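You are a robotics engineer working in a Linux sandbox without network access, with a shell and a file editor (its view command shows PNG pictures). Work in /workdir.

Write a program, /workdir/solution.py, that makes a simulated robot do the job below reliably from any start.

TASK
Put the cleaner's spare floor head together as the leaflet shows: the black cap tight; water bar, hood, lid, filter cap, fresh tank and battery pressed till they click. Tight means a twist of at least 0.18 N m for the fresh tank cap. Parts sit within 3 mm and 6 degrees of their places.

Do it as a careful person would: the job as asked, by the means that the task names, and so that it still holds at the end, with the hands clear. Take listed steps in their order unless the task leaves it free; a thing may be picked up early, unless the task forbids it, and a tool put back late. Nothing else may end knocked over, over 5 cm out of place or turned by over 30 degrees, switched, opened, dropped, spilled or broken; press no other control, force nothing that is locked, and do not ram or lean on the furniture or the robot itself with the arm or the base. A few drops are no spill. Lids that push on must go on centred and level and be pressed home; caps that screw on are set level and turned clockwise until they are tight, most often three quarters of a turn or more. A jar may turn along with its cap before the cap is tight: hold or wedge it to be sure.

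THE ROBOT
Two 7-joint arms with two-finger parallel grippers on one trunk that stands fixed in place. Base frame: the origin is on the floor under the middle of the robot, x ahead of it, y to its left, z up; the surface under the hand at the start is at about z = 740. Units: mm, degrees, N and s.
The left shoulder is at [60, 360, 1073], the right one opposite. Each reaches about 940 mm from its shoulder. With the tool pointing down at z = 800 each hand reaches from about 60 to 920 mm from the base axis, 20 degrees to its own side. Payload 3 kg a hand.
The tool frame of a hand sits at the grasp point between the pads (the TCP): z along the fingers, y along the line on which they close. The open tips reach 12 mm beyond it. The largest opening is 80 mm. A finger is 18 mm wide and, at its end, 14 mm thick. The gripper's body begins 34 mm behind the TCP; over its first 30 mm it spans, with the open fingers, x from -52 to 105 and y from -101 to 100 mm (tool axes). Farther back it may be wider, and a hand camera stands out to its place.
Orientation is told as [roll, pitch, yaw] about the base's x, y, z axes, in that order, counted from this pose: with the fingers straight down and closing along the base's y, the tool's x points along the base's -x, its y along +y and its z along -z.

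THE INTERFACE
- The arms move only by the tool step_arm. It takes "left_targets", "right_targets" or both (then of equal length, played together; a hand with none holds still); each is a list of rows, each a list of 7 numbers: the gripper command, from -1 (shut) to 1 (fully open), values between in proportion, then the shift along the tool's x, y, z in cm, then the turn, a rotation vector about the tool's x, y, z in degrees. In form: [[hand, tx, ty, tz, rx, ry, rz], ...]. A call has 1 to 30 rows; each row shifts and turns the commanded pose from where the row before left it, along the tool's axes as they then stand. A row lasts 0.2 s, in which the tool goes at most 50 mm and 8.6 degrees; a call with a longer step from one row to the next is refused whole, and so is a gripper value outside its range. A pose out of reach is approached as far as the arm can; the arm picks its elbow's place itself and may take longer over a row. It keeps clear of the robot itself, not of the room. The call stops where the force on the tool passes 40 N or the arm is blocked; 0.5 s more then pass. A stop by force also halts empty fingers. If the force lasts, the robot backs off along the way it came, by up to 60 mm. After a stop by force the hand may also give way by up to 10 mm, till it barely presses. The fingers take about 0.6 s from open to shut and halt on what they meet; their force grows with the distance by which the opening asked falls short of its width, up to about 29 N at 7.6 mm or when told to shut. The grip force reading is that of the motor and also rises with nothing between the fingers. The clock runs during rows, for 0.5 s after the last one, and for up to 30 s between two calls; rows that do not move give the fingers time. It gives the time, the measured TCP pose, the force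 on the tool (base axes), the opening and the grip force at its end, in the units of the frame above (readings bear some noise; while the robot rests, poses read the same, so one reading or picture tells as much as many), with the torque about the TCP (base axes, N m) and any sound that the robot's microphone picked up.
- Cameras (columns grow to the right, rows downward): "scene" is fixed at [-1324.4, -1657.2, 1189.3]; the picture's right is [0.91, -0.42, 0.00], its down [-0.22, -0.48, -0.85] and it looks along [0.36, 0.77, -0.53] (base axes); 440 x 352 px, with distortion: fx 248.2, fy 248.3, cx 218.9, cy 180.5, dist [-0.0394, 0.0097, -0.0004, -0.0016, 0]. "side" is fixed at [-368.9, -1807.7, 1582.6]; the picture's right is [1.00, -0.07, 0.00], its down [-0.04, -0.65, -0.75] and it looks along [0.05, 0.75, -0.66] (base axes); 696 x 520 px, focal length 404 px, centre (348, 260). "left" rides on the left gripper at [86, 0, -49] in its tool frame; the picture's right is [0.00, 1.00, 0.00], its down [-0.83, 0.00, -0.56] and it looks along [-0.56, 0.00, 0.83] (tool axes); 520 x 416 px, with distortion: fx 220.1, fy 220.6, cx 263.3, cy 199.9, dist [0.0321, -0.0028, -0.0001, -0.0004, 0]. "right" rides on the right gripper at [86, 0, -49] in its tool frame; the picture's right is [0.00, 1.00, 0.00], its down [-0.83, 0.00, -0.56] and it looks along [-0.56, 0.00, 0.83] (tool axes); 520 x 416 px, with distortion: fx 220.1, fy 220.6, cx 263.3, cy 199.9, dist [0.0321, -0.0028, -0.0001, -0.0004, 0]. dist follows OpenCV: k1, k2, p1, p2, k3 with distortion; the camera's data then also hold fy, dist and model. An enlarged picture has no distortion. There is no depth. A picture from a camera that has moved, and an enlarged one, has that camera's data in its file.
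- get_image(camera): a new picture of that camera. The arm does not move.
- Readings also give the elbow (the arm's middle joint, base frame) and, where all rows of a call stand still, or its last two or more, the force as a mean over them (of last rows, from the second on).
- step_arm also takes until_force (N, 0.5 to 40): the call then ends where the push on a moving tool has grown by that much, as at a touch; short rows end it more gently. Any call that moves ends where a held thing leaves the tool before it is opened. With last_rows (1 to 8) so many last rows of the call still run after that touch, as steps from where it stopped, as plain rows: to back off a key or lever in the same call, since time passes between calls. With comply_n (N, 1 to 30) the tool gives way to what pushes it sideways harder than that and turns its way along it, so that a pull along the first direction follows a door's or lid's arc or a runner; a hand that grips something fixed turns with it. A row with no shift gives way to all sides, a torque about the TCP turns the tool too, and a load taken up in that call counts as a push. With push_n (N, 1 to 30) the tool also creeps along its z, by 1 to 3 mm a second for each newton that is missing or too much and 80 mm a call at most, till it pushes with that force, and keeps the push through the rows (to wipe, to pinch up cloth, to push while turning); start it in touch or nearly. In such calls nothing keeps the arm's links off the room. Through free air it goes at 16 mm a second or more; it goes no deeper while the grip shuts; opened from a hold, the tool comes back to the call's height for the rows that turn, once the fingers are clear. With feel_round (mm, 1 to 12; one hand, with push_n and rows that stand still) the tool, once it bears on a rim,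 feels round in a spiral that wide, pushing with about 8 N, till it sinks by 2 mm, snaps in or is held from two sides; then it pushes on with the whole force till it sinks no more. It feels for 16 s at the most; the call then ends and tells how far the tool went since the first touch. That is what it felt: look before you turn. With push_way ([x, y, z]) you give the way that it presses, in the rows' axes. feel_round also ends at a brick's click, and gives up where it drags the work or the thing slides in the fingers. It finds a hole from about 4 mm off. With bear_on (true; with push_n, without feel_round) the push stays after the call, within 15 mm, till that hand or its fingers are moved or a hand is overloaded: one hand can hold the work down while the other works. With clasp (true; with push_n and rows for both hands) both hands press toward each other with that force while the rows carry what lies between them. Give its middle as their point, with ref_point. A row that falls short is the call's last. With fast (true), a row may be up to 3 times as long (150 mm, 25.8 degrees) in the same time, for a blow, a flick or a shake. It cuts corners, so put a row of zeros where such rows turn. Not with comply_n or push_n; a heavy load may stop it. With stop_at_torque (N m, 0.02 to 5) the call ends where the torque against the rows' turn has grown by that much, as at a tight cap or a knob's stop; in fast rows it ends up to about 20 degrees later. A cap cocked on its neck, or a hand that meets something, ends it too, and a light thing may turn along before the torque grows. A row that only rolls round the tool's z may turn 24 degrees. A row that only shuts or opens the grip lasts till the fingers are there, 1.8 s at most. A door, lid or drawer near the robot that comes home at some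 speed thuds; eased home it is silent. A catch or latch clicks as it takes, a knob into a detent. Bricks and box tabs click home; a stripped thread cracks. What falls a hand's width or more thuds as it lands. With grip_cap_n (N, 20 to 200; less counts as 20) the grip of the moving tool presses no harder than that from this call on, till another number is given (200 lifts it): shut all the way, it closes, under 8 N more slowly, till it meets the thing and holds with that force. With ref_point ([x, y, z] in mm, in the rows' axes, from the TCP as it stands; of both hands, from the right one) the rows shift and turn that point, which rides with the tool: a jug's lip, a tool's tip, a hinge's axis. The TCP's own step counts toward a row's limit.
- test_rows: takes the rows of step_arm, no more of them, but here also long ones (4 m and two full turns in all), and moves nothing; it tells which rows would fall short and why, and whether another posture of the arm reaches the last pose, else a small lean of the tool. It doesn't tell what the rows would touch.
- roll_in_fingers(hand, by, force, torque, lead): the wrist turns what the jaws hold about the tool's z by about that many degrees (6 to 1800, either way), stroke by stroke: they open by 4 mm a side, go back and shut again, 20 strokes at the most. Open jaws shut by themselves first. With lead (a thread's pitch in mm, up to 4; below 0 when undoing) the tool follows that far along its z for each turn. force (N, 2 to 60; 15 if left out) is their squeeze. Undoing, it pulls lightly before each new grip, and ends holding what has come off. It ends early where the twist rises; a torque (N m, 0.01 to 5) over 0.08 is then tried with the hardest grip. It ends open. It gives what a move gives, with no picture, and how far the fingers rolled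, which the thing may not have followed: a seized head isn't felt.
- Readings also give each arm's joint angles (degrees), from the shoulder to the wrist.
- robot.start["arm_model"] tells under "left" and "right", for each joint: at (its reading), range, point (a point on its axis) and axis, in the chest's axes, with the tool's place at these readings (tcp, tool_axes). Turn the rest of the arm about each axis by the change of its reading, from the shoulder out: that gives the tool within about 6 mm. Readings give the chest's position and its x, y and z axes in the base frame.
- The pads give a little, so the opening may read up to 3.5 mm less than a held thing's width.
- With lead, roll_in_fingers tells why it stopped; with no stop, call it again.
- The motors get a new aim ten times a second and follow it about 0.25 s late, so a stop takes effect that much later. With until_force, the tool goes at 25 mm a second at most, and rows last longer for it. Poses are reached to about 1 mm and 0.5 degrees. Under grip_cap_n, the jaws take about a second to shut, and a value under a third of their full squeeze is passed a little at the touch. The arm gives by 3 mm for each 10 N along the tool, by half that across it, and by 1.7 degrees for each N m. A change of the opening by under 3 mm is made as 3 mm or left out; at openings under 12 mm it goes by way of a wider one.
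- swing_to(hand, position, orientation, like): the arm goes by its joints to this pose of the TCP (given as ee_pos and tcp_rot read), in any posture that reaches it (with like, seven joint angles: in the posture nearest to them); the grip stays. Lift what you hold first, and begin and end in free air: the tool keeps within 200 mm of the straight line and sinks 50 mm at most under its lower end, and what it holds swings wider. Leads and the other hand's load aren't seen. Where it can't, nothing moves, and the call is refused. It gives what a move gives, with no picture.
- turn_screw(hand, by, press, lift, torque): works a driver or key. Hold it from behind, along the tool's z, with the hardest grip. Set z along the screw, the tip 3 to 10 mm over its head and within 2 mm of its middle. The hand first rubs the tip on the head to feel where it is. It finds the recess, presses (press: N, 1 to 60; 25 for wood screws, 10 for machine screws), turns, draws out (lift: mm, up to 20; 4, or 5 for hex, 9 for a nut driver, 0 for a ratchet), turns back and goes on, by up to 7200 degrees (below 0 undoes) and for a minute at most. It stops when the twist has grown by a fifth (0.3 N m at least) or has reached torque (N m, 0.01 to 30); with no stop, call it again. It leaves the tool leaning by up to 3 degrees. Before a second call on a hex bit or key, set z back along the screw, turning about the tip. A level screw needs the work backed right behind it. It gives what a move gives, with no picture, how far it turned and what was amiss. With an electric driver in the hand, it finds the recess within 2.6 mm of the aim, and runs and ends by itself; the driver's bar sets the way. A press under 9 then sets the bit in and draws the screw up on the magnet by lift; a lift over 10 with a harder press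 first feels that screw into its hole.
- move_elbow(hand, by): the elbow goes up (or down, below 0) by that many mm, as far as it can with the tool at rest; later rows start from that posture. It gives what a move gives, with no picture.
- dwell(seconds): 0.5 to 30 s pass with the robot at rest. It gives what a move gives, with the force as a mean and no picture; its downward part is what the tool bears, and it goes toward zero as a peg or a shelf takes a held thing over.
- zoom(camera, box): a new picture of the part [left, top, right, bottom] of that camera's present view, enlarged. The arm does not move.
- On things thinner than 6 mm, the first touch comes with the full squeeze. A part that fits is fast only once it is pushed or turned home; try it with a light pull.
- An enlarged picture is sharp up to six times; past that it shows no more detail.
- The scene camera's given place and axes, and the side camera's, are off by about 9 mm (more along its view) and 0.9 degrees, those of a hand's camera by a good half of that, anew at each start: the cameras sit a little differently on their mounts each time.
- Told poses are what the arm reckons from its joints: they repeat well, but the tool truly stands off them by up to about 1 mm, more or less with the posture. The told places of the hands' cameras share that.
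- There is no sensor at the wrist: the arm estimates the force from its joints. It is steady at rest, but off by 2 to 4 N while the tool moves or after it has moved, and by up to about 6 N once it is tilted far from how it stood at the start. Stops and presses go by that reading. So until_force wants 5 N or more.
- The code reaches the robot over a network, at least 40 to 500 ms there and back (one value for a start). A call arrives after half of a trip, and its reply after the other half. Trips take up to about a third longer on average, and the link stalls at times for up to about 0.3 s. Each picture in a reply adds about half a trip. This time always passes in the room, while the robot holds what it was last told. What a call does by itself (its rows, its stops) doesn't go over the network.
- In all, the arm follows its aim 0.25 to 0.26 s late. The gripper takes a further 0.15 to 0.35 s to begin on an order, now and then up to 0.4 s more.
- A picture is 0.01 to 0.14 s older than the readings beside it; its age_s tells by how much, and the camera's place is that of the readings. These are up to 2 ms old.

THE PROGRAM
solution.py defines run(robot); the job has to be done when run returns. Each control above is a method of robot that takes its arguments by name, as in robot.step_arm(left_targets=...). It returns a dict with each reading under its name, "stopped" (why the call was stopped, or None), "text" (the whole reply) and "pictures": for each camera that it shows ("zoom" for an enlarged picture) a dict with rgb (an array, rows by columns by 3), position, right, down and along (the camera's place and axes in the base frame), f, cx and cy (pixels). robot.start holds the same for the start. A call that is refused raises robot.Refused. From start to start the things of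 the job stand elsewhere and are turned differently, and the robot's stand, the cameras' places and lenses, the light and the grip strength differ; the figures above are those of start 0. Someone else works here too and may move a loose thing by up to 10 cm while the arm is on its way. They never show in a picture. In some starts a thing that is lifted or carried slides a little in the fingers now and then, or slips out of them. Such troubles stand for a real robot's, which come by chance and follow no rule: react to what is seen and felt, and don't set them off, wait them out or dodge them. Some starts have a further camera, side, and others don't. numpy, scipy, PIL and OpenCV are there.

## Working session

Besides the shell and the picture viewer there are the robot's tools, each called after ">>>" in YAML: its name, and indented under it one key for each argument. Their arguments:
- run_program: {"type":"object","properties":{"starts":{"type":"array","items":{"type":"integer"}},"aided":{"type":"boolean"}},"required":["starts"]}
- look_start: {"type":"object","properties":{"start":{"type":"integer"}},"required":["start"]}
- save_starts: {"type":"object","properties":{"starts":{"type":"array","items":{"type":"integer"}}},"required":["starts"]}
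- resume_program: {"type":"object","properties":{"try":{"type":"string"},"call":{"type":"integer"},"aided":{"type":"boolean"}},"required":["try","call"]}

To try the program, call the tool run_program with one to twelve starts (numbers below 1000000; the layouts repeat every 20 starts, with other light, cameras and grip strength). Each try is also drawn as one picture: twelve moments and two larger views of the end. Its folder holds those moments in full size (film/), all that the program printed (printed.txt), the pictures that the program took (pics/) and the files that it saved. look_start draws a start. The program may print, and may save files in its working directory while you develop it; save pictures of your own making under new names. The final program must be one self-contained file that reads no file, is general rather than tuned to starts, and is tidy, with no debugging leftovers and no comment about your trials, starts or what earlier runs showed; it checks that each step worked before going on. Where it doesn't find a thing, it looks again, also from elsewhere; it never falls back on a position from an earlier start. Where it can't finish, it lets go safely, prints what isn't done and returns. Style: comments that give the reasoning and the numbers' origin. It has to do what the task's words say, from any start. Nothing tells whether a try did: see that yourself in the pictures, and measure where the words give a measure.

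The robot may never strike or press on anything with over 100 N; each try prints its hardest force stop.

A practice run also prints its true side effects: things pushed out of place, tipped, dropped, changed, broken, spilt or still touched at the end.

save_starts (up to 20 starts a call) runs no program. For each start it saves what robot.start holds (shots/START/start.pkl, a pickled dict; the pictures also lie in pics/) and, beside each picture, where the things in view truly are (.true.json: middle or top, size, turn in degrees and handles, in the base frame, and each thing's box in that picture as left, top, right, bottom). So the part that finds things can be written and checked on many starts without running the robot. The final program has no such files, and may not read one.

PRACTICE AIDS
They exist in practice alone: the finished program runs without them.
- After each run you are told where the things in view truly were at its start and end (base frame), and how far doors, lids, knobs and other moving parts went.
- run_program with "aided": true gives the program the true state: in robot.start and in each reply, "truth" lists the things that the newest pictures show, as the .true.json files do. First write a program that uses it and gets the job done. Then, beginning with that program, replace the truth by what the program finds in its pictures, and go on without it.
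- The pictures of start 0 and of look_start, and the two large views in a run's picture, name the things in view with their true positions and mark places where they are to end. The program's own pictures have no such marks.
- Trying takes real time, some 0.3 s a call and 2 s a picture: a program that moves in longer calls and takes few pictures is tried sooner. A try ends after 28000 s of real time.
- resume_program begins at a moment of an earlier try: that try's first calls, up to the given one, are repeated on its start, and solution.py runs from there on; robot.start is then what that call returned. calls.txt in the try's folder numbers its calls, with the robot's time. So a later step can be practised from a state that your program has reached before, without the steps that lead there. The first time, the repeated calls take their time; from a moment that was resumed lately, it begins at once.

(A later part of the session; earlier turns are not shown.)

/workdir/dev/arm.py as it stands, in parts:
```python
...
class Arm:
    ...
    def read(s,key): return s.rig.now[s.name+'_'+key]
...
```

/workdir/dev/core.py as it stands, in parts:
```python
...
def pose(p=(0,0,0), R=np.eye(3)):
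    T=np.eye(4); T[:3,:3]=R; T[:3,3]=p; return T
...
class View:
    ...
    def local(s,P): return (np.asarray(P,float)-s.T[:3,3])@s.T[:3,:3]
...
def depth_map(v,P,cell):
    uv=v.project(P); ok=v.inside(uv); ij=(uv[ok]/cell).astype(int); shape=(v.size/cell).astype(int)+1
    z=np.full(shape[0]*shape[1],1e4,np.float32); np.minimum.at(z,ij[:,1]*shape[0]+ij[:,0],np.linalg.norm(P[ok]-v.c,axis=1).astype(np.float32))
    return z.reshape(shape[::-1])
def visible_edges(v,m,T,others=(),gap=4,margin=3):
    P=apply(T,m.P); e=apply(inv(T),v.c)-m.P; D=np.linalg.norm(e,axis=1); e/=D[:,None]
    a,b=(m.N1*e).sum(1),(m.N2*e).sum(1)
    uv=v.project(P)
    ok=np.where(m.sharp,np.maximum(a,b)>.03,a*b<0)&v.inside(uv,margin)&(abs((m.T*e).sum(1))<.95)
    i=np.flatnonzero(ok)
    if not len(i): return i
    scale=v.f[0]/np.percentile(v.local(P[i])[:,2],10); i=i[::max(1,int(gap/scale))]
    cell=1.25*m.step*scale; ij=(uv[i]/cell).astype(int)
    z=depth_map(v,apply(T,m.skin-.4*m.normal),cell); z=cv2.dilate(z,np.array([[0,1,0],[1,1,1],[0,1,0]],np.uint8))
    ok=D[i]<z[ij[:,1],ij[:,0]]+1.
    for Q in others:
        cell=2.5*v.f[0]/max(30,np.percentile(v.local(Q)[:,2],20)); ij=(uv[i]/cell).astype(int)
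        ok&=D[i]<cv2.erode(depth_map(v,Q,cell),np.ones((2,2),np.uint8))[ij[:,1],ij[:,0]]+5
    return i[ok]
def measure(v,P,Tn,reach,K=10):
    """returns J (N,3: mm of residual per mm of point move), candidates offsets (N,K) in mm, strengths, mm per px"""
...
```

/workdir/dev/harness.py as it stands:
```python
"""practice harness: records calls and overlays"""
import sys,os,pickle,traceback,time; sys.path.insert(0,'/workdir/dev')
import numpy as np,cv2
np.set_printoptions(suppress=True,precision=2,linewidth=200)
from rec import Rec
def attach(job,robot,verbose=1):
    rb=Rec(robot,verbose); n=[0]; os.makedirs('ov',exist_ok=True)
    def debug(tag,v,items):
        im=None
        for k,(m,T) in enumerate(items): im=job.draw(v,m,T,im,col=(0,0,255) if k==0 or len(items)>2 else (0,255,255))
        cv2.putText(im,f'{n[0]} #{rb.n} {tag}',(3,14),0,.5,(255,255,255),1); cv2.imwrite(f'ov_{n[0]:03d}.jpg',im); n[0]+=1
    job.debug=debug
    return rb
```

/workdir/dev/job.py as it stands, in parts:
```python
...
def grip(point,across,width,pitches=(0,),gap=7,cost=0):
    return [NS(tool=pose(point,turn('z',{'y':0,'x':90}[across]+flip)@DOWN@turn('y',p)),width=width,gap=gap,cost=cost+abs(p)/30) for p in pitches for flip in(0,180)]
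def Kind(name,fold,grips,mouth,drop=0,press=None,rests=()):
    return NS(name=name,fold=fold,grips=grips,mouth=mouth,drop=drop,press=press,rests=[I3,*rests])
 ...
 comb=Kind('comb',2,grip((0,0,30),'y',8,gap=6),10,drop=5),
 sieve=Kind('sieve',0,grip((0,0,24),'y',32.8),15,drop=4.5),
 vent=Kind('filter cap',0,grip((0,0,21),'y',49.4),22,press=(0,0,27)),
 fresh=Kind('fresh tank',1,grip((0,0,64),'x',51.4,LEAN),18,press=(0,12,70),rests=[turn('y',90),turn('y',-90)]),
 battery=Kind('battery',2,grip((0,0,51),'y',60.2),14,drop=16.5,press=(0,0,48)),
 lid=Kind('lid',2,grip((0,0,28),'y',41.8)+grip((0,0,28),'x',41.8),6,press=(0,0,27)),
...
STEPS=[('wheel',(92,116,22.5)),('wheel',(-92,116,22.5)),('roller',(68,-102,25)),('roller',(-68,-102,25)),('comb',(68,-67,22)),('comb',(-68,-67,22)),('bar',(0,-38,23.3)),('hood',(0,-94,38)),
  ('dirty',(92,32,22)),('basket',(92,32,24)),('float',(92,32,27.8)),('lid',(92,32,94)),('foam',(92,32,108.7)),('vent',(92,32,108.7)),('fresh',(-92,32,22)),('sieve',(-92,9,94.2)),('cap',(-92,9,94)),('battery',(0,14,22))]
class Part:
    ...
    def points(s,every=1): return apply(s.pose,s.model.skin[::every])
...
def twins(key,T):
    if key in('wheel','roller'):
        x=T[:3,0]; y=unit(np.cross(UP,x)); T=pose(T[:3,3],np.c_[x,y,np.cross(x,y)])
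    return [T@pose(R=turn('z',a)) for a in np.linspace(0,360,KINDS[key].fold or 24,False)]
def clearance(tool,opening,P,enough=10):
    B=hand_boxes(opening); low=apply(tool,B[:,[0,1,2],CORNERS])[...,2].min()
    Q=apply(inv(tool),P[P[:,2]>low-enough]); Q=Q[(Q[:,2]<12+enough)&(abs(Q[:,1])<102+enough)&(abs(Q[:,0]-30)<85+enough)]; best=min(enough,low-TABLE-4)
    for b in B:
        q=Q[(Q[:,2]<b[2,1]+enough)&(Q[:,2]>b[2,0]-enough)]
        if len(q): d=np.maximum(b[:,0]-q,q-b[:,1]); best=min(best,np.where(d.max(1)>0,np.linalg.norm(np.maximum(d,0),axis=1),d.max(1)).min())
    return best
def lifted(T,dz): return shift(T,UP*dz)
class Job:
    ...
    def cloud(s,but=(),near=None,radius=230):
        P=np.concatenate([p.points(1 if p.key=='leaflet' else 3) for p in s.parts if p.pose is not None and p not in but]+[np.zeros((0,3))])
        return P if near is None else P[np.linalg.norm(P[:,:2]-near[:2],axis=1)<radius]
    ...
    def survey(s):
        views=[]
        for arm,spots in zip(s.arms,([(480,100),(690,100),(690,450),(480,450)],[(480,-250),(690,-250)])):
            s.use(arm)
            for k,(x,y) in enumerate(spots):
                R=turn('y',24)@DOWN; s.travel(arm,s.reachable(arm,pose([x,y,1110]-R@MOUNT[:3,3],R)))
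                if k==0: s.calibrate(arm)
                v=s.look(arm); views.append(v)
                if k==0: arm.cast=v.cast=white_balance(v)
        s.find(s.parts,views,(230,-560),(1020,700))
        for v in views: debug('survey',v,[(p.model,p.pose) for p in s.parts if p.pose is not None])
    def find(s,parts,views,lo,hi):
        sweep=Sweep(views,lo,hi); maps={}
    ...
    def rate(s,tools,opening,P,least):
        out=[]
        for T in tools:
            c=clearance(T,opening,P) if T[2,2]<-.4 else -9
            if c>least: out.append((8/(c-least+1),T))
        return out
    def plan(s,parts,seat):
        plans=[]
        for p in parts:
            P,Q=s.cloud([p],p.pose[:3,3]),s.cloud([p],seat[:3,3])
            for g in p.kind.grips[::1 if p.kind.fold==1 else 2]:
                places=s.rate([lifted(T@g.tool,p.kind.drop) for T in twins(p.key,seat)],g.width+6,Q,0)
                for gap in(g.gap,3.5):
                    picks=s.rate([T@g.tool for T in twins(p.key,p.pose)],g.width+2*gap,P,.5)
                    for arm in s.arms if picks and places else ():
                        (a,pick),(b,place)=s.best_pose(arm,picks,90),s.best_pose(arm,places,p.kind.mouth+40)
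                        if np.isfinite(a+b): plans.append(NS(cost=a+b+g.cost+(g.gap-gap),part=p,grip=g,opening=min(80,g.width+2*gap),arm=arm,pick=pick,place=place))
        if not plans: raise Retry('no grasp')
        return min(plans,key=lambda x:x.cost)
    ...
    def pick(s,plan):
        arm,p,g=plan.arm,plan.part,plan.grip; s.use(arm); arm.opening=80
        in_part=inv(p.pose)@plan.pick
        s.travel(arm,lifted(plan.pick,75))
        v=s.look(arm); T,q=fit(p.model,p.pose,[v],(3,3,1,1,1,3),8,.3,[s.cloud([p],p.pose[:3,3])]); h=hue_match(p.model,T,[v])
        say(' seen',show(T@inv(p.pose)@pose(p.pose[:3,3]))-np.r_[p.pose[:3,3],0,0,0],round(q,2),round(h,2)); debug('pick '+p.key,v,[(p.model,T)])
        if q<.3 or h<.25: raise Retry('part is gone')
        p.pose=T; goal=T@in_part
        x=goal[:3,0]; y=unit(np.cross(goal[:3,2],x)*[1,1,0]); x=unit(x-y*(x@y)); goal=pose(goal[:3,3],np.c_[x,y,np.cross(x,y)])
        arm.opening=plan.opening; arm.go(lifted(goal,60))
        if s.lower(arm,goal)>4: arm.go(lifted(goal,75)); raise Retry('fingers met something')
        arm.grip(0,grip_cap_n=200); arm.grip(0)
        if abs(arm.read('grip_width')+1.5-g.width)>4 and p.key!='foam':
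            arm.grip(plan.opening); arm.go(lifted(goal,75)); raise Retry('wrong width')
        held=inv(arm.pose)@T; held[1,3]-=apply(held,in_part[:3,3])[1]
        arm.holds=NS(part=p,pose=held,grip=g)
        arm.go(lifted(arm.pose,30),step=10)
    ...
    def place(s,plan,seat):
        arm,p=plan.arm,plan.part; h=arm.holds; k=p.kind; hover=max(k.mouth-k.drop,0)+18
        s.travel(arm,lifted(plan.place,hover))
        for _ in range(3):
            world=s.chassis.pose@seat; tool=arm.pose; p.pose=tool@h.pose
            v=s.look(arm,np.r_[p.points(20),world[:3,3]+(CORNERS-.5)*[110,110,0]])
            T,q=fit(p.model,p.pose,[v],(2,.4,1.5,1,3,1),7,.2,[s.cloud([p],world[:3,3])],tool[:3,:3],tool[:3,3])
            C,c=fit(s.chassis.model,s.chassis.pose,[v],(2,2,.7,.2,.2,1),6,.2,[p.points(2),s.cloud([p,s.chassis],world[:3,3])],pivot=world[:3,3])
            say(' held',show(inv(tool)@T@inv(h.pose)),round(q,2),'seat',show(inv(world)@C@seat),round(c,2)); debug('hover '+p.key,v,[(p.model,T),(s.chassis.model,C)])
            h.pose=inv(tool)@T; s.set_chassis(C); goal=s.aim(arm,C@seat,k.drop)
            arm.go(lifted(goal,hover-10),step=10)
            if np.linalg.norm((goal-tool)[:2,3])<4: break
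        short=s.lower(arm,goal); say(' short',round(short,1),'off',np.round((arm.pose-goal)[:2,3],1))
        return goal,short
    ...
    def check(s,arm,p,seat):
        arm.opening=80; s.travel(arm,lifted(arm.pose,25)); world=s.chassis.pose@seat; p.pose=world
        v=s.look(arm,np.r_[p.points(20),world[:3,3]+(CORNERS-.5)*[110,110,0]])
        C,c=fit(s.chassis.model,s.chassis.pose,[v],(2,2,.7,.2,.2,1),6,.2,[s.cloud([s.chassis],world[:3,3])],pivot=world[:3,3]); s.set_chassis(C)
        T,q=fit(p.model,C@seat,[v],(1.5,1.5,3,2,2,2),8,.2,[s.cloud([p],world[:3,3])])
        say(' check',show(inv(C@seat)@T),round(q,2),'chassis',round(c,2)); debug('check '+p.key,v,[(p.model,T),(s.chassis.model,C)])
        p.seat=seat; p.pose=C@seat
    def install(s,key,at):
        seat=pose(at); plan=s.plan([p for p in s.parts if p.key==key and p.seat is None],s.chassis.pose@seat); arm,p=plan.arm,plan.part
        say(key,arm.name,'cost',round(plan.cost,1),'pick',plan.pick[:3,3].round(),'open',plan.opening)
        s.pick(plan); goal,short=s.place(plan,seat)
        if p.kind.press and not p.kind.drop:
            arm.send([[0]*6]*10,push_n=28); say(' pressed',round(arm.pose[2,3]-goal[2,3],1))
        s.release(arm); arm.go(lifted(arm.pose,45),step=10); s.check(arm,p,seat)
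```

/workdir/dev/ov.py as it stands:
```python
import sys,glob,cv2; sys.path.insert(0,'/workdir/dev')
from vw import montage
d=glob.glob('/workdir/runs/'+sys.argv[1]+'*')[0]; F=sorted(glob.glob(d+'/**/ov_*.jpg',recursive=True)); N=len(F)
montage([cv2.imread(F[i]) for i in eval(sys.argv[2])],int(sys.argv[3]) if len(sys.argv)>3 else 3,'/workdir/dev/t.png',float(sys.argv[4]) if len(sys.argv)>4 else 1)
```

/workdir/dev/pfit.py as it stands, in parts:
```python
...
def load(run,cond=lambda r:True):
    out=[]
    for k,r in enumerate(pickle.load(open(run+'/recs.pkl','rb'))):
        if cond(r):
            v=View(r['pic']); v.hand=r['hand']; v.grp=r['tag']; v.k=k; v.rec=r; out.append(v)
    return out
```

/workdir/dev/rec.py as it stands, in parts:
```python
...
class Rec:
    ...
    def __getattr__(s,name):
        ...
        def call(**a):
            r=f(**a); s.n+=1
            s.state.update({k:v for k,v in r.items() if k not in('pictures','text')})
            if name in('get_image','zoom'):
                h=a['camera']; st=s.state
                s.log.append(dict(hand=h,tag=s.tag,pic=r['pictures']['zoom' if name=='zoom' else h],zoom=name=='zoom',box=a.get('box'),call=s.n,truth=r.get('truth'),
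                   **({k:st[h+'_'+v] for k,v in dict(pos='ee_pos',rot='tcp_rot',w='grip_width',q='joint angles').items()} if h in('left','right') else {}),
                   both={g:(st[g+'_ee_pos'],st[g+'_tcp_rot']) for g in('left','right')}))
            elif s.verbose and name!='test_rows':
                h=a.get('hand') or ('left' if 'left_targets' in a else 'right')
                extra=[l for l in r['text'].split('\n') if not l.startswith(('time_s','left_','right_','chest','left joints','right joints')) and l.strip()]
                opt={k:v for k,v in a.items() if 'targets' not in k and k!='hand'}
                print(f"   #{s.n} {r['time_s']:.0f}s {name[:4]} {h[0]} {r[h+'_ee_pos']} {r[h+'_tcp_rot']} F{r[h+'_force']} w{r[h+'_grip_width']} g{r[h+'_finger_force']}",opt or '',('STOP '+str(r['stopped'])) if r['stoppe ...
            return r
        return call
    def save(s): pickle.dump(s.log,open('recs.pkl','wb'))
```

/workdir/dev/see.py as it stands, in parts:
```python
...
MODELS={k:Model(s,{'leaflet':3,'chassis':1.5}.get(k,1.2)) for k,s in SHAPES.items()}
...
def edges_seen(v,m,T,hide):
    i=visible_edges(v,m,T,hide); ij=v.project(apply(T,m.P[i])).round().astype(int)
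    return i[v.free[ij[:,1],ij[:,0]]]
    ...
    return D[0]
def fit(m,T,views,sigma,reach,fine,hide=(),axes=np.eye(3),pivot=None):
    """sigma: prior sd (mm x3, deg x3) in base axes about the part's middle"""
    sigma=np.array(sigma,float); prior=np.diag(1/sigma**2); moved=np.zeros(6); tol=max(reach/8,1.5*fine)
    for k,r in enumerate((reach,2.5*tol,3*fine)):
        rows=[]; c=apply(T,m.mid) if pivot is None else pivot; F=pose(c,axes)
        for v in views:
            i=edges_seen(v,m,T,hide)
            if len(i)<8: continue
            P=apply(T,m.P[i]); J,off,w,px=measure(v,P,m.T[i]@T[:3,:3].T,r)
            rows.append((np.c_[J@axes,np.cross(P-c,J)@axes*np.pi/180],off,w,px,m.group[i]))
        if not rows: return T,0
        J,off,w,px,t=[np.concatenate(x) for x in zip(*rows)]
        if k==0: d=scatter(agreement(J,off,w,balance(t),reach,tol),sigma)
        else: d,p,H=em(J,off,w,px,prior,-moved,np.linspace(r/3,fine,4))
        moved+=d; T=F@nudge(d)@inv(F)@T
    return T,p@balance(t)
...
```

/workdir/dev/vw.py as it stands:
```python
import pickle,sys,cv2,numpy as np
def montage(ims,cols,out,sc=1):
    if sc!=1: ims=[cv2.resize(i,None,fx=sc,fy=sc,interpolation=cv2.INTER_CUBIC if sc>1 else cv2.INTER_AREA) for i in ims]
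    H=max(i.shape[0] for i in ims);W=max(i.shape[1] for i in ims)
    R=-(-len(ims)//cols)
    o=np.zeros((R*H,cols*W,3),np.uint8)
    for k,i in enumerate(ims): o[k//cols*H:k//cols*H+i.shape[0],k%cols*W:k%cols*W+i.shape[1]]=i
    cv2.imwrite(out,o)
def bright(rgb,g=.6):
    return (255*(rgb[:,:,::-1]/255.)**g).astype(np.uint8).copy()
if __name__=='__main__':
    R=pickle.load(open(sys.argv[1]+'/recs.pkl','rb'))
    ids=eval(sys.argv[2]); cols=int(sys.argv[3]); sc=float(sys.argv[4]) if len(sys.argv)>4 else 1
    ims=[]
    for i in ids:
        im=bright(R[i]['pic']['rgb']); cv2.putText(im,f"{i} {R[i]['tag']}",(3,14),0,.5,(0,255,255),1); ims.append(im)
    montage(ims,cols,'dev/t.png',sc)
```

View /workdir/dev/t.png

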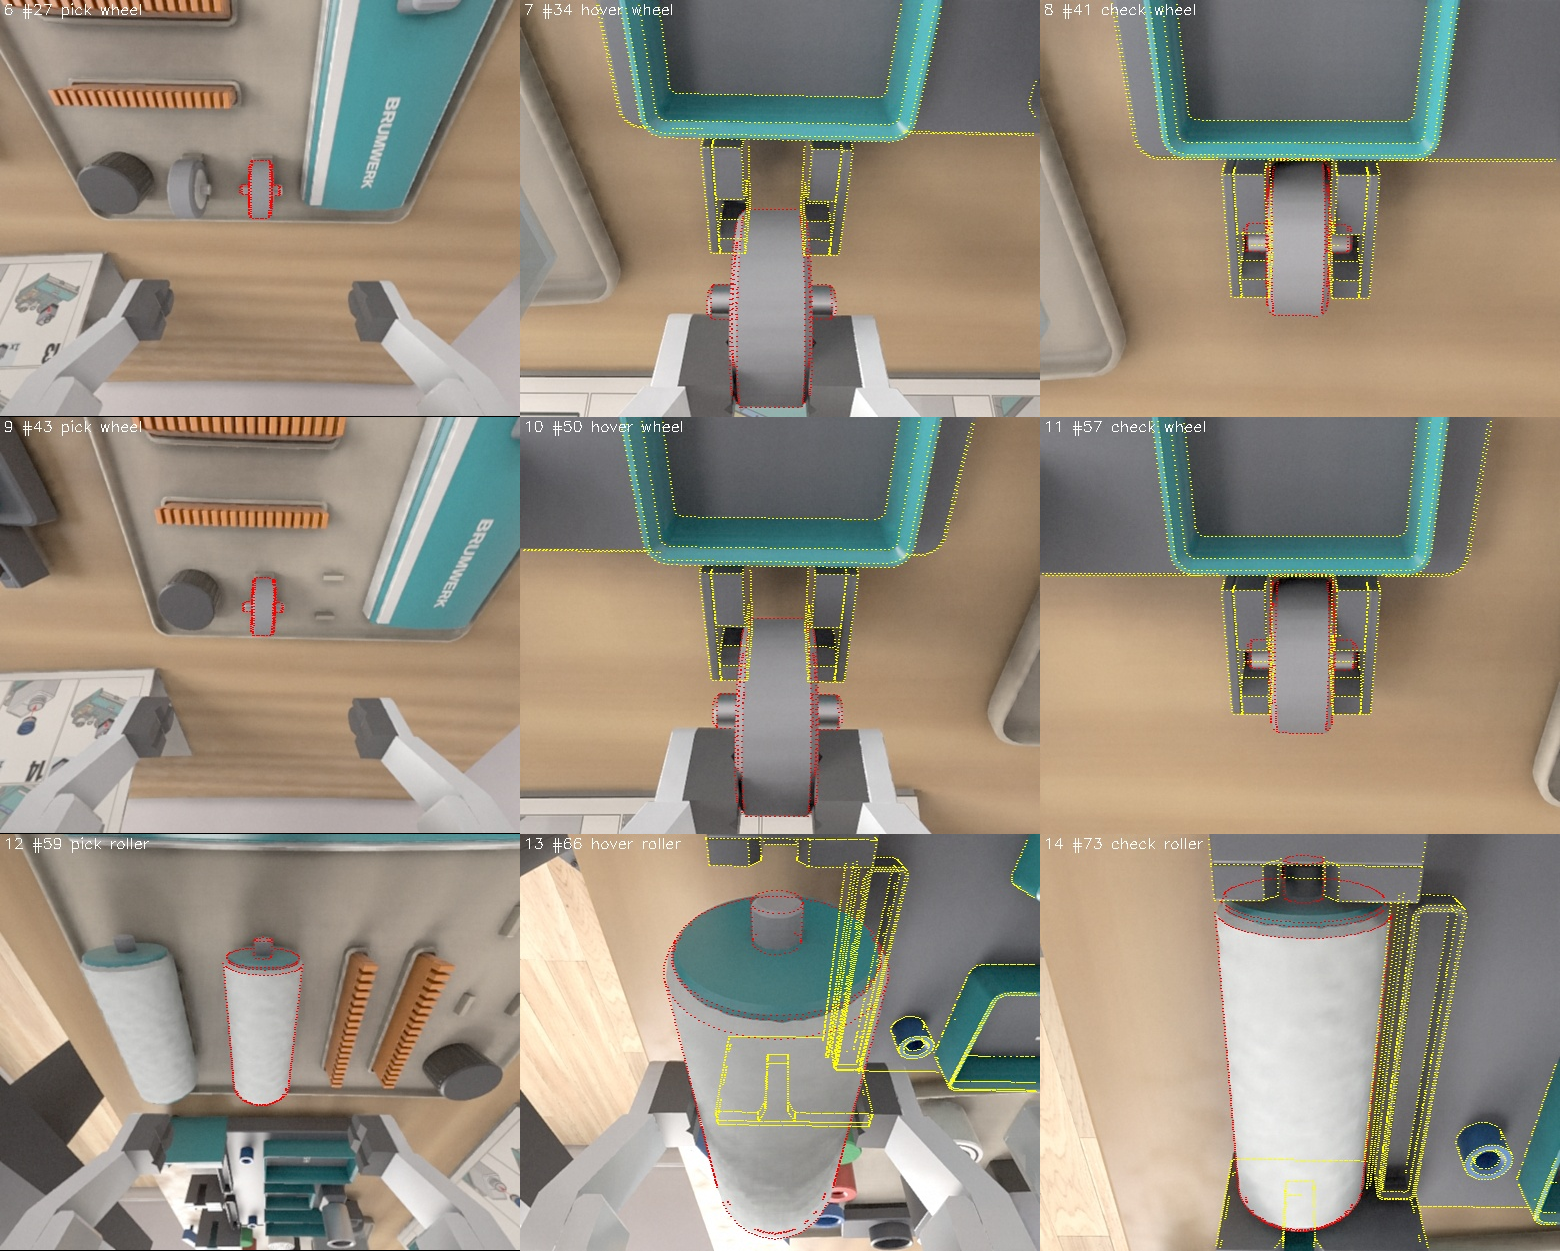

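```bash
cd /workdir; python3 - <<'EOF'
s=open('dev/core.py').read()
a=s.index("    for Q in others:"); b=s.index("    return i[ok]\ndef measure")
s=s[:a]+"    if len(others): ij=(uv[i]/2).astype(int); ok&=D[i]<others[ij[:,1],ij[:,0]]+6\n"+s[b:]
s=s.replace("def visible_edges(","""def cover(v,P,spacing=2.5):
    depth=v.local(P)[:,2]; P,depth=P[depth>20],depth[depth>20]; size=np.ceil(1.3**np.ceil(np.log(spacing*v.f[0]/depth/2)/np.log(1.3))).astype(int)
    z=depth_map(v,P[:0],2)
    for k in np.unique(size): z=np.minimum(z,cv2.erode(depth_map(v,P[size==k],2),np.ones((k,k),np.uint8)))
    return z
def visible_edges(""")
open('dev/core.py','w').write(s)
s=open('dev/see.py').read()
s=s.replace("def fit(m,T,views,sigma,reach,fine,hide=(),","def fit(m,T,views,sigma,reach,fine,hide=None,").replace("    for k,r in enumerate((reach","    covers=[() if hide is None else cover(v,hide) for v in views]\n    for k,r in enumerate((reach")
s=s.replace("        for v in views:\n            i=edges_seen(v,m,T,hide)","        for v,z in zip(views,covers):\n            i=edges_seen(v,m,T,z)")
open('dev/see.py','w').write(s)
s=open('dev/job.py').read()
s=s.replace("[s.cloud([p],p.pose[:3,3])]","s.cloud([p],p.pose[:3,3])").replace("[s.cloud([p],world[:3,3])]","s.cloud([p],world[:3,3])").replace("[p.points(2),s.cloud([p,s.chassis],world[:3,3])]","s.cloud([s.chassis],world[:3,3])").replace("[s.cloud([s.chassis],world[:3,3])]","s.cloud([s.chassis],world[:3,3])")
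s=s.replace("def Kind(name,fold,grips,mouth,drop=0,","def Kind(name,fold,grips,mouth,drop=(0,),")
for a,b in(("drop=13","drop=(13,16,19)"),("drop=36","drop=(36,45)"),("drop=2)","drop=(2,))"),("drop=5","drop=(5,7)"),("drop=4.5","drop=(4.5,)"),("drop=16.5","drop=(17.5,)"),("drop=4)","drop=(4,8,12,16))")): s=s.replace(a,b)
s=s.replace("places=s.rate([lifted(T@g.tool,p.kind.drop) for T in twins(p.key,seat)],g.width+6,Q,0)","places=[(c+.2*(d-p.kind.drop[0]),T) for d in p.kind.drop for c,T in s.rate([lifted(T@g.tool,d) for T in twins(p.key,seat)],g.width+6,Q,0)]")
s=s.replace("pick=pick,place=place))","pick=pick,place=place,drop=place[2,3]-(seat@g.tool)[2,3]))").replace("k.mouth-k.drop","k.mouth-plan.drop").replace("C@seat,k.drop)","C@seat,plan.drop)").replace("not p.kind.drop:","plan.drop<1:")
s=s.replace("out.append((8/(c-least+1),T))","out.append((12/(c-least+.5),T))")
s=s.replace("'open',plan.opening)","'open',plan.opening,'drop',round(plan.drop,1),'clear',round(clearance(plan.pick,plan.opening,s.cloud([p])),1),round(clearance(plan.place,plan.grip.width+6,s.cloud([p])),1))")
s=s.replace("(1.5,1.5,3,2,2,2),8,.2","(.5,.5,3,2,2,2),8,.2")
open('dev/job.py','w').write(s)
s=open('dev/rec.py').read()
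s=s.replace("""print(f"   #{s.n} {r['time_s']:.0f}s {name[:4]} {h[0]} {r[h+'_ee_pos']}""","""s.out(bool(opt or extra or r['stopped']),f"   #{s.n} {r['time_s']:.0f}s {name[:4]} {h[0]} {r[h+'_ee_pos']}""").replace("    def save(s)","""    def out(s,loud,*a):
        print(*a,file=s.file,flush=True)
        if loud and s.verbose>1: print(*a)
    def save(s)""").replace("s.n=0","s.n=0; s.file=open('moves.txt','w')").replace("if s.verbose==2 else","if s.verbose==3 else").replace("elif s.verbose and name","elif name")
open('dev/rec.py','w').write(s)
s=open('dev/harness.py').read()
s=s.replace("; os.makedirs('ov',exist_ok=True)","")
s=s.replace("    job.debug=debug\n","""    job.debug=debug
    t0=time.time()
    def say(*a):
        print(*a,file=rb.file,flush=True)
        if verbose: print(*a)
    job.say=say; rb.clock=lambda:round(time.time()-t0)
""").replace("cv2.imwrite(f'ov_","rb.log[-1].setdefault('fits',[]).append((tag,v.T,[([k for k in job.MODELS if job.MODELS[k] is m][0],T) for m,T in items])); cv2.imwrite(f'ov_")
s+='''
def save_state(J,rb):
    pickle.dump(dict(now={k:v for k,v in J.rig.now.items() if k!='pictures'},pictures=rb.start['pictures'],parts=[{k:v for k,v in vars(p).items() if k not in('kind','model')} for p in J.parts],arms=[(a.mount,a.cast,a.opening) for a in J.arms],n=rb.n),open(f'state_{rb.n}.pkl','wb'))
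    print(f'[state {rb.n}, {rb.clock()} s]',file=rb.file)
def load_state(job,rb,path):
    import glob; S=pickle.load(open(glob.glob('/workdir/runs/'+path)[0],'rb')); rb.start={**S['now'],**rb.start,'pictures':S['pictures']}; rb.state.update(S['now']); rb.n=S['n']; J=job.Job(rb)
    for p,d in zip(J.parts,S['parts']): vars(p).update(d)
    for a,x in zip(J.arms,S['arms']): a.mount,a.cast,a.opening=x
    return J
'''
open('dev/harness.py','w').write(s)
EOF
cat > solution.py <<'EOF'
import sys; sys.path.insert(0,'/workdir/dev')
import harness,job
def run(robot):
    rb=harness.attach(job,robot,0)
    try:
        J=job.Job(rb); J.survey(); harness.save_state(J,rb)
        for key,at in job.STEPS[:14]: J.install(key,at); harness.save_state(J,rb)
    finally: rb.save()
EOF
```

```text
(no output)
```

>>> run_program:
  starts: [18]
  aided: true

```text
start 18: the program ran to its end; ended at 394 s after 256 calls; force stops 0; side effects: none; picture: runs/012_start18/film.png
truly, at the start (base frame, mm): floor head chassis middle [533.0, 88.0, 778.0], turned -90.0 degrees; rear wheel middle [681.0, 418.0, 766.0], turned -91.0 degrees; short roller middle [438.0, 355.0, 767.0], turned -91.0 degrees; lint comb middle [576.0, 352.0, 758.0], turned -91.0 degrees; rear wheel middle [680.0, 364.0, 766.0], turned -91.0 degrees; short roller middle [515.0, 354.0, 767.0], turned -91.0 degrees; lint comb middle [618.0, 351.0, 758.0], turned -91.0 degrees; small dirty-water tank middle [653.0, -124.0, 783.0], turned -84.0 degrees; dirt basket middle [674.0, -301.0, 777.0], turned -84.0 degrees; red float middle [480.0, -201.0, 756.0], turned -84.0 degrees; foam filter middle [473.0, -135.0, 755.0], turned -84.0 degrees; inlet sieve middle [477.0, -266.0, 755.0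], turned -84.0 degrees; water bar middle [401.0, -222.0, 755.0], turned -71.0 degrees; roller hood middle [562.0, 494.0, 763.0], turned -1.0 degrees; dirty tank lid middle [547.0, -314.0, 757.0], turned -84.0 degrees; filter cap middle [545.0, -130.0, 757.0], turned -84.0 degrees
truly, at the end (base frame, mm): floor head chassis middle [533.0, 88.0, 778.0], turned -90.0 degrees; rear wheel middle [649.0, -3.0, 763.0], turned -90.0 degrees; short roller middle [432.0, 156.0, 765.0], turned -90.0 degrees; lint comb middle [466.0, 16.0, 781.0], turned -89.0 degrees; rear wheel middle [649.0, 179.0, 763.0], turned -90.0 degrees; short roller middle [431.0, 20.0, 765.0], turned -90.0 degrees; lint comb middle [466.0, 157.0, 776.0], turned -90.0 degrees; small dirty-water tank middle [566.0, -3.0, 801.0], turned -90.0 degrees; dirt basket middle [565.0, -4.0, 799.0], turned -90.0 degrees; foam filter middle [566.0, -3.0, 860.0], turned -158.0 degrees; inlet sieve middle [477.0, -266.0, 755.0], turned -84.0 degrees; water bar middle [495.0, 88.0, 776.0], turned -90.0 degrees; roller hood middle [438.0, 89.0, 803.0], turned -90.0 degrees; dirty tank lid middle [566.0, -3.0, 848.0], turned -90.0 degrees; filter cap middle [566.0, -3.0, 863.0], turned -99.0 degrees; small fresh-water tank middle [663.0, -213.0, 788.0], turned -84.0 degrees
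```

```bash
cd /workdir; grep -v '^   #' runs/012_start18/moves.txt | cut -c1-150 | tail -n +4; grep -E 'push_n|sound|click|STOP' runs/012_start18/moves.txt | cut -c1-260; python3 dev/ov.py 012 "range(18,30)" 4
```

```text
[state 24, 38 s]
wheel left cost 5.5 pick [683. 420. 785.] open 34 drop 12.0 clear 9.2 8.2
 seen [ 0.06 -1.92  0.08  0.1  -0.1  -2.5 ] 0.5 0.82
 held [ 1.4  0.1 -2.2 -0.8  0.6  0.2] 0.67 seat [ 0.1 -0.3 -0.6 -0.   0.1 -0.1] 0.67
 short -0.4 off [-0.   0.1]
 check [-0.3 -0.8  2.  -0.1 -0.4 -0.4] 0.62 chassis 0.71
[state 41, 70 s]
wheel left cost 4.3 pick [681. 363. 787.] open 34 drop 8.0 clear 8.1 7.0
 seen [ 1.67 -0.1   0.18 -0.7   0.   -0.9 ] 0.54 0.74
 held [ 2.4  0.1 -0.5 -0.9  1.3  0.1] 0.62 seat [-0.2 -0.3  0.6 -0.1  0.1 -0. ] 0.67
 short 0.1 off [-0.2  0.7]
 check [ 0.6 -1.   1.9 -0.2  0.4 -0.5] 0.59 chassis 0.68
[state 57, 93 s]
roller left cost 3.9 pick [515. 353. 774.] open 58 drop 19.0 clear 9.4 7.9
 seen [-0.94 -0.32  0.86 -0.   -0.   -0.2 ] 0.64 0.88
 held [ 1.1  0.  -0.  -0.   0.4 -0.1] 0.57 seat [ 0.5 -0.3  1.1  0.2 -0.1 -0. ] 0.61
 short -0.1 off [0.2 0.4]
 check [ 0.3  0.2  1.2  0.1  0.2 -0.1] 0.71 chassis 0.62
[state 73, 117 s]
roller left cost 3.9 pick [439. 355. 774.] open 58 drop 19.0 clear 10 7.7
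 seen [-0.85  0.21  0.78  0.1  -0.   -0.3 ] 0.69 0.89
 held [ 0.3  0.  -0.3 -0.   0.4 -0.1] 0.54 seat [-0.2 -0.2  0.6 -0.2 -0.   0. ] 0.59
 short -0.2 off [-0.2 -0.9]
 check [0.  0.4 1.2 0.  0.4 0.1] 0.7 chassis 0.63
[state 89, 136 s]
comb left cost 5.0 pick [577. 356. 773.] open 20 drop 7.0 clear 10 3.0
 seen [-1.48  1.7   0.03  0.8   0.    0.  ] 0.65 0.67
 held [-0.5 -0.2 -1.2 -0.4  0.1  0.1] 0.77 seat [ 0.1  0.1 -0.  -0.1  0.2  0.1] 0.67
 short 2.3 off [ 0.6 -0.9]
 check [-0.7  0.1  4.2 -0.3 -2.6  0.1] 0.63 chassis 0.63
[state 105, 155 s]
comb left cost 5.0 pick [619. 353. 773.] open 20 drop 7.0 clear 10 3.0
 seen [-1.57  3.17  0.65  0.2   0.1  -0.1 ] 0.65 0.64
 held [-0.1 -0.2 -1.   0.2  0.1 -0.1] 0.75 seat [-0.2 -0.5  0.2 -0.1 -0.1  0.1] 0.63
 short 2.3 off [0.6 0.1]
 check [-0.8 -0.1  4.3  0.4 -0.5 -0.3] 0.6 chassis 0.6
[state 121, 177 s]
bar right cost 6.7 pick [ 401. -222.  769.] open 28.2 drop 0.0 clear 10 1.8
 seen [-0.06 -0.6   2.21 -0.9  -0.4   0.3 ] 0.65 0.93
 held [-0.2 -0.2  0.9  0.1 -0.4  0.1] 0.6 seat [ 0.1 -0.1 -0.4 -0.2  0.1  0. ] 0.47
 short 2.5 off [ 0.2 -0.2]
 pressed 1.3
 check [ 0.8 -0.1  2.5 -0.4 -0.7 -0.1] 0.55 chassis 0.45
[state 139, 204 s]
hood left cost 2.3 pick [562. 493. 781.] open 34 drop 0.0 clear 10 10
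 seen [-0.43  0.21 -0.58 -1.2   0.1  -0.1 ] 0.75 0.79
 held [-0.5 -0.3  0.   0.4 -0.5 -0. ] 0.46 seat [ 0.2  0.3 -0.3  0.1 -0.  -0. ] 0.52
 short 9.8 off [ 0.1 -0.5]
 pressed 8.8
 check [-0.1 -0.4  7.8  5.9 -0.  -0.1] 0.68 chassis 0.57
[state 157, 238 s]
dirty right cost 3.0 pick [ 653. -124.  814.] open 70 drop 0.0 clear 10 10
 seen [-0.71 -0.53  0.38 -0.6  -0.1   0.8 ] 0.39 0.8
 held [-0.   0.1  0.2 -1.4 -0.2  0.8] 0.53 seat [-0.1 -0.3  0.4 -0.1 -0.1 -0. ] 0.5
 short -0.1 off [0.1 0.3]
 check [ 1.3 -0.7  0.4 -0.2 -0.7 -0.3] 0.55 chassis 0.48
[state 174, 263 s]
basket right cost 2.8 pick [ 675. -302.  805.] open 23.8 drop 0.0 clear 10 10
 seen [ 0.17  0.64  0.16  0.1  -0.7  -0.3 ] 0.66 0.94
 held [ 0.3 -0.  -0.2 -0.6 -0.1 -0. ] 0.57 seat [ 0.1 -0.2 -0.2 -0.1 -0.1  0.3] 0.42
 short 3.4 off [0.4 0.6]
 check [-0.5  0.3  3.1  0.2  0.6 -0.2] 0.71 chassis 0.56
[state 190, 289 s]
float right cost 5.0 pick [ 481. -201.  765.] open 46 drop 45.0 clear 8.3 7.3
 seen [-0.4   0.14 -0.7   0.   -0.3   0.2 ] 0.6 0.94
 held [-0.2  0.  -0.1 -0.  -0.4  0. ] 0.82 seat [ 0.2 -0.  -0.1  0.1 -0.2 -0. ] 0.44
 short 0.3 off [-0.4 -0.5]
 check [ 0.1  0.3  2.3  0.  -0.6 -0. ] 0.61 chassis 0.56
[state 206, 312 s]
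lid right cost 2.6 pick [ 547. -314.  772.] open 55.8 drop 0.0 clear 10 10
 seen [-0.05 -0.31  1.09  0.1  -0.6  -0.3 ] 0.56 0.85
 held [-0.1  0.1  0.3 -0.5 -0.3 -0.4] 0.63 seat [0.3 0.1 0.  0.  0.3 0. ] 0.54
 short 2.1 off [0.2 0.1]
 pressed -0.4
 check [-0.4  0.4  1.1 -0.2 -0.   0. ] 0.56 chassis 0.53
[state 223, 348 s]
foam right cost 6.3 pick [ 474. -136.  768.] open 48.6 drop 2.0 clear 9.8 2.0
 seen [-0.94  0.98 -0.52  0.2   0.3   0.  ] 0.67 0.93
 held [-1.5  0.1 -0.4 -0.2  1.9 -0. ] 0.26 seat [ 0.3 -0.1  0.4  0.  -0.   0. ] 0.54
 short 7.4 off [0.3 0.1]
 check [0.4 0.1 1.7 0.2 0.1 0.2] 0.66 chassis 0.48
[state 239, 380 s]
vent right cost 3.5 pick [ 544. -131.  764.] open 63.4 drop 0.0 clear 7.4 6.9
 seen [ 0.58  1.11  0.73 -0.    0.7  -0.  ] 0.78 0.82
 held [ 0.4 -0.  -0.6 -0.6  0.6 -0. ] 0.91 seat [ 0.5 -0.3  0.4 -0.  -0.1  0.2] 0.49
 short 1.2 off [0.1 0.5]
 pressed -0.8
 check [-0.6  0.3  0.5  0.1 -0.1  0.1] 0.83 chassis 0.48
[state 256, 420 s]
   #133 201s step r [495.1, 87.7, 793.4] [-1.6, 0.1, 89.9] F[0.7, -0.1, -0.2] w13.2 g35.7 {'until_force': 8} STOP stopped in row 4 (right hand): the force on the tool changed by as much as was asked; the commanded pose now lies on the row's line, as far along 
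   #134 204s step r [494.8, 87.7, 792.2] [-1.7, 0.1, 89.9] F[-8.0, -9.3, 26.3] w13.2 g36.1 {'push_n': 28}  heard: snap 
   #151 232s step l [439.4, 88.3, 823.6] [0.3, 0.3, -90.2] F[-3.7, -0.6, 1.1] w19.8 g35.7 {'until_force': 8} STOP stopped in row 5 (left hand): the force on the tool changed by as much as was asked; the commanded pose now lies on the row's line, as far along a
   #152 235s step l [438.6, 87.6, 822.6] [1.0, 0.2, -90.2] F[-12.7, 3.7, 26.4] w19.8 g35.5 {'push_n': 28}  
   #217 336s step r [565.5, -4.0, 864.3] [-0.3, 0.0, 89.4] F[0.0, 0.0, 0.5] w41.2 g36.0 {'until_force': 8} STOP stopped in row 3 (right hand): the force on the tool changed by as much as was asked; the commanded pose now lies on the row's line, as far along as
   #218 339s step r [565.7, -3.5, 861.8] [-0.3, -0.2, 89.4] F[-9.8, -7.3, 27.2] w41.2 g35.6 {'push_n': 28}  heard: snap 
   #234 363s step r [564.7, -5.0, 883.1] [0.0, -2.1, 59.7] F[0.5, 0.3, 0.4] w21.4 g33.8 {'until_force': 8} STOP stopped in row 4 (right hand): the force on the tool changed by as much as was asked; the commanded pose now lies on the row's line, as far along as
   #250 386s step r [564.9, -3.3, 872.3] [0.2, -0.6, 59.9] F[-0.1, 0.1, 1.4] w48.2 g36.0 {'until_force': 8} STOP stopped in row 6 (right hand): the force on the tool changed by as much as was asked; the commanded pose now lies on the row's line, as far along a
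   #251 388s step r [566.0, -2.5, 870.3] [-0.1, -1.2, 59.9] F[-4.5, -4.6, 27.7] w48.5 g36.5 {'push_n': 28}  heard: snap 
```

View /workdir/dev/t.png

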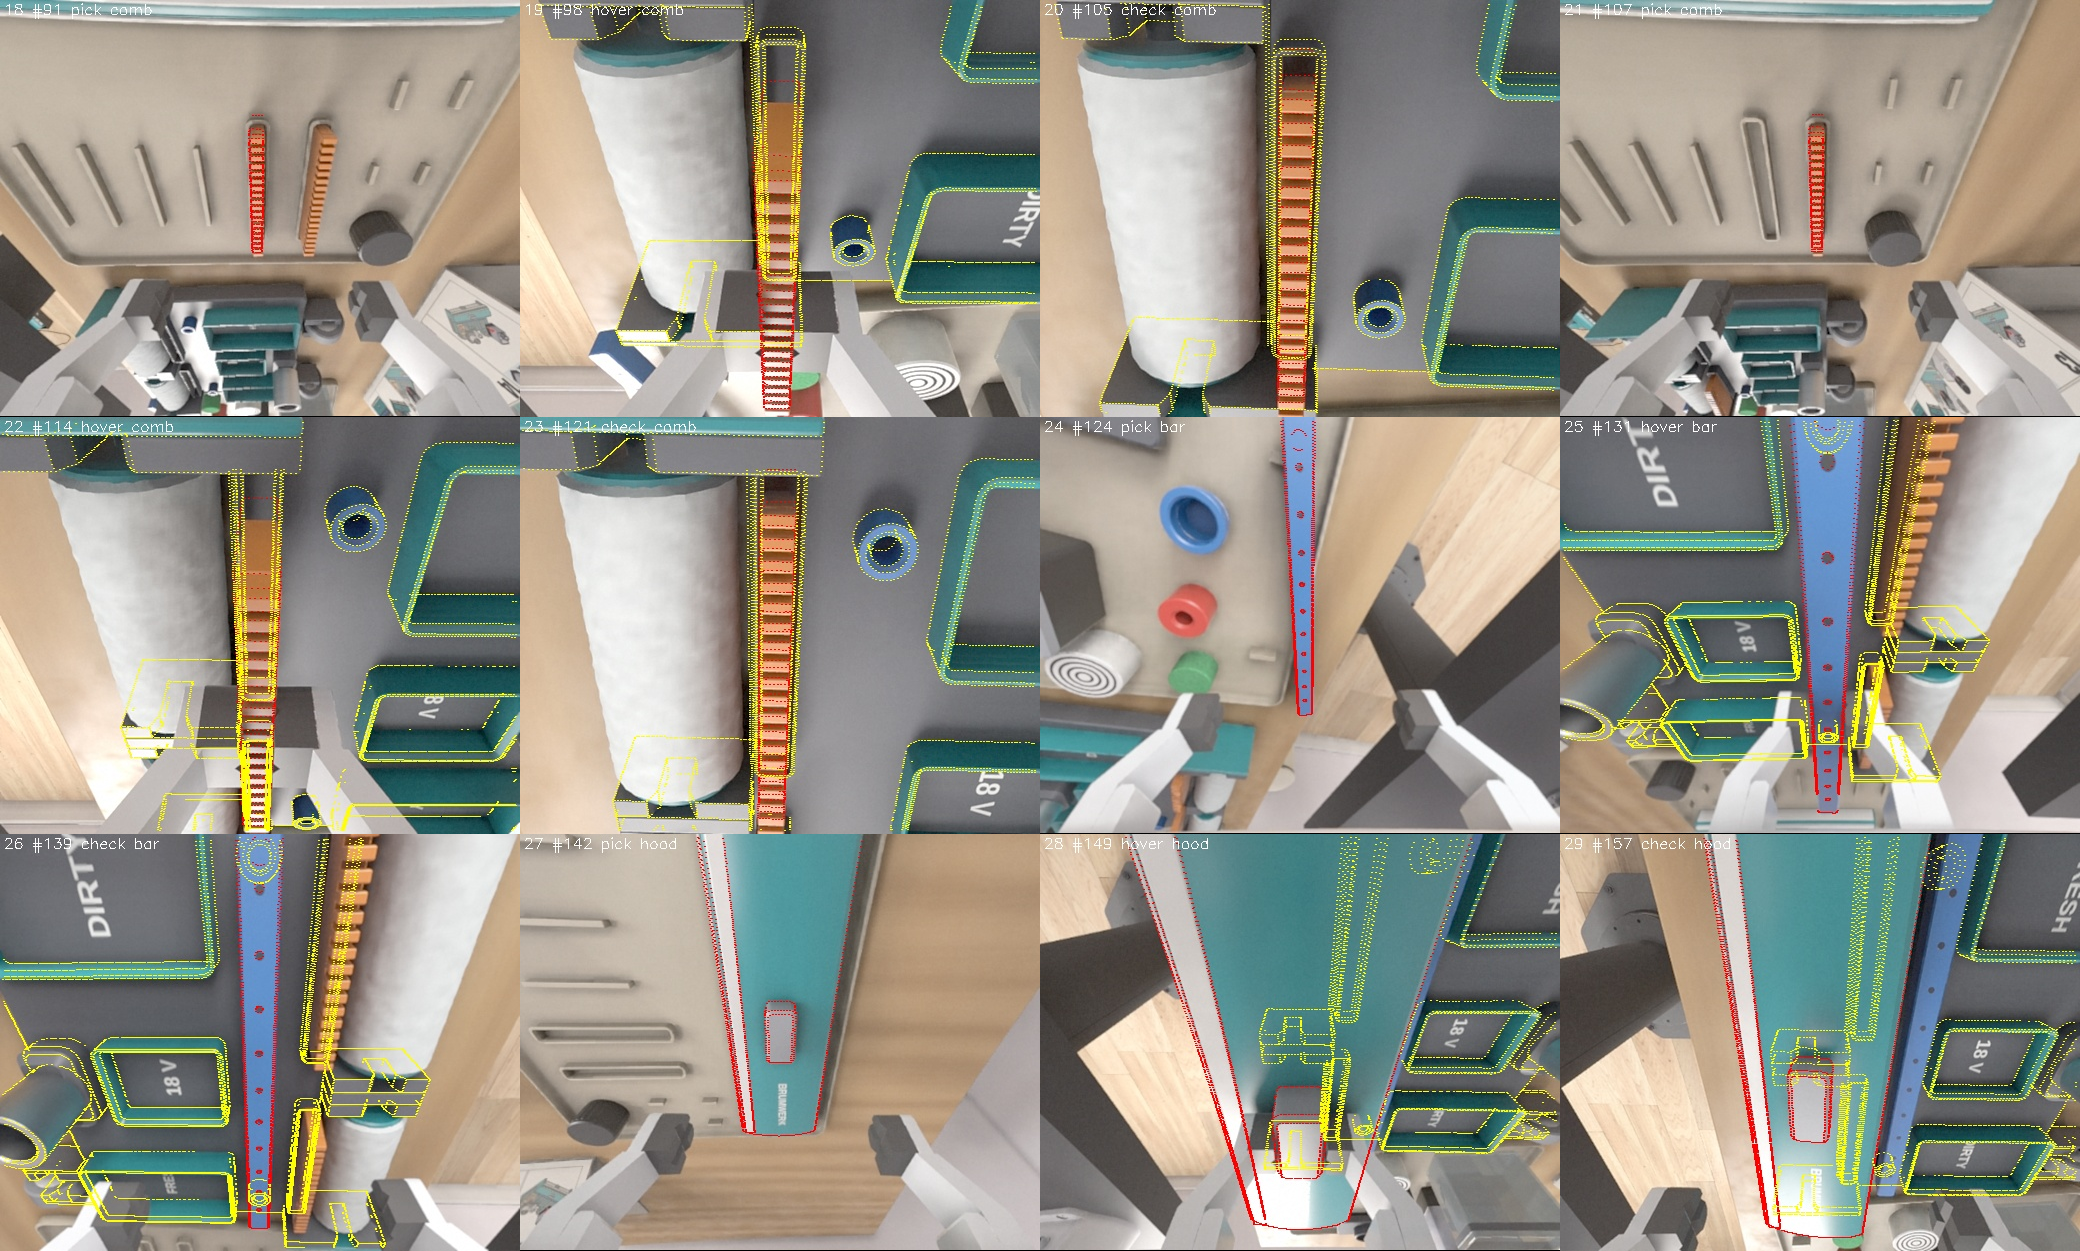

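```bash
cd /workdir; python3 dev/ov.py 012 "[30,31,32,34,35,37,38,40,41,43,44,46]" 4
```

```text
(no output)
```

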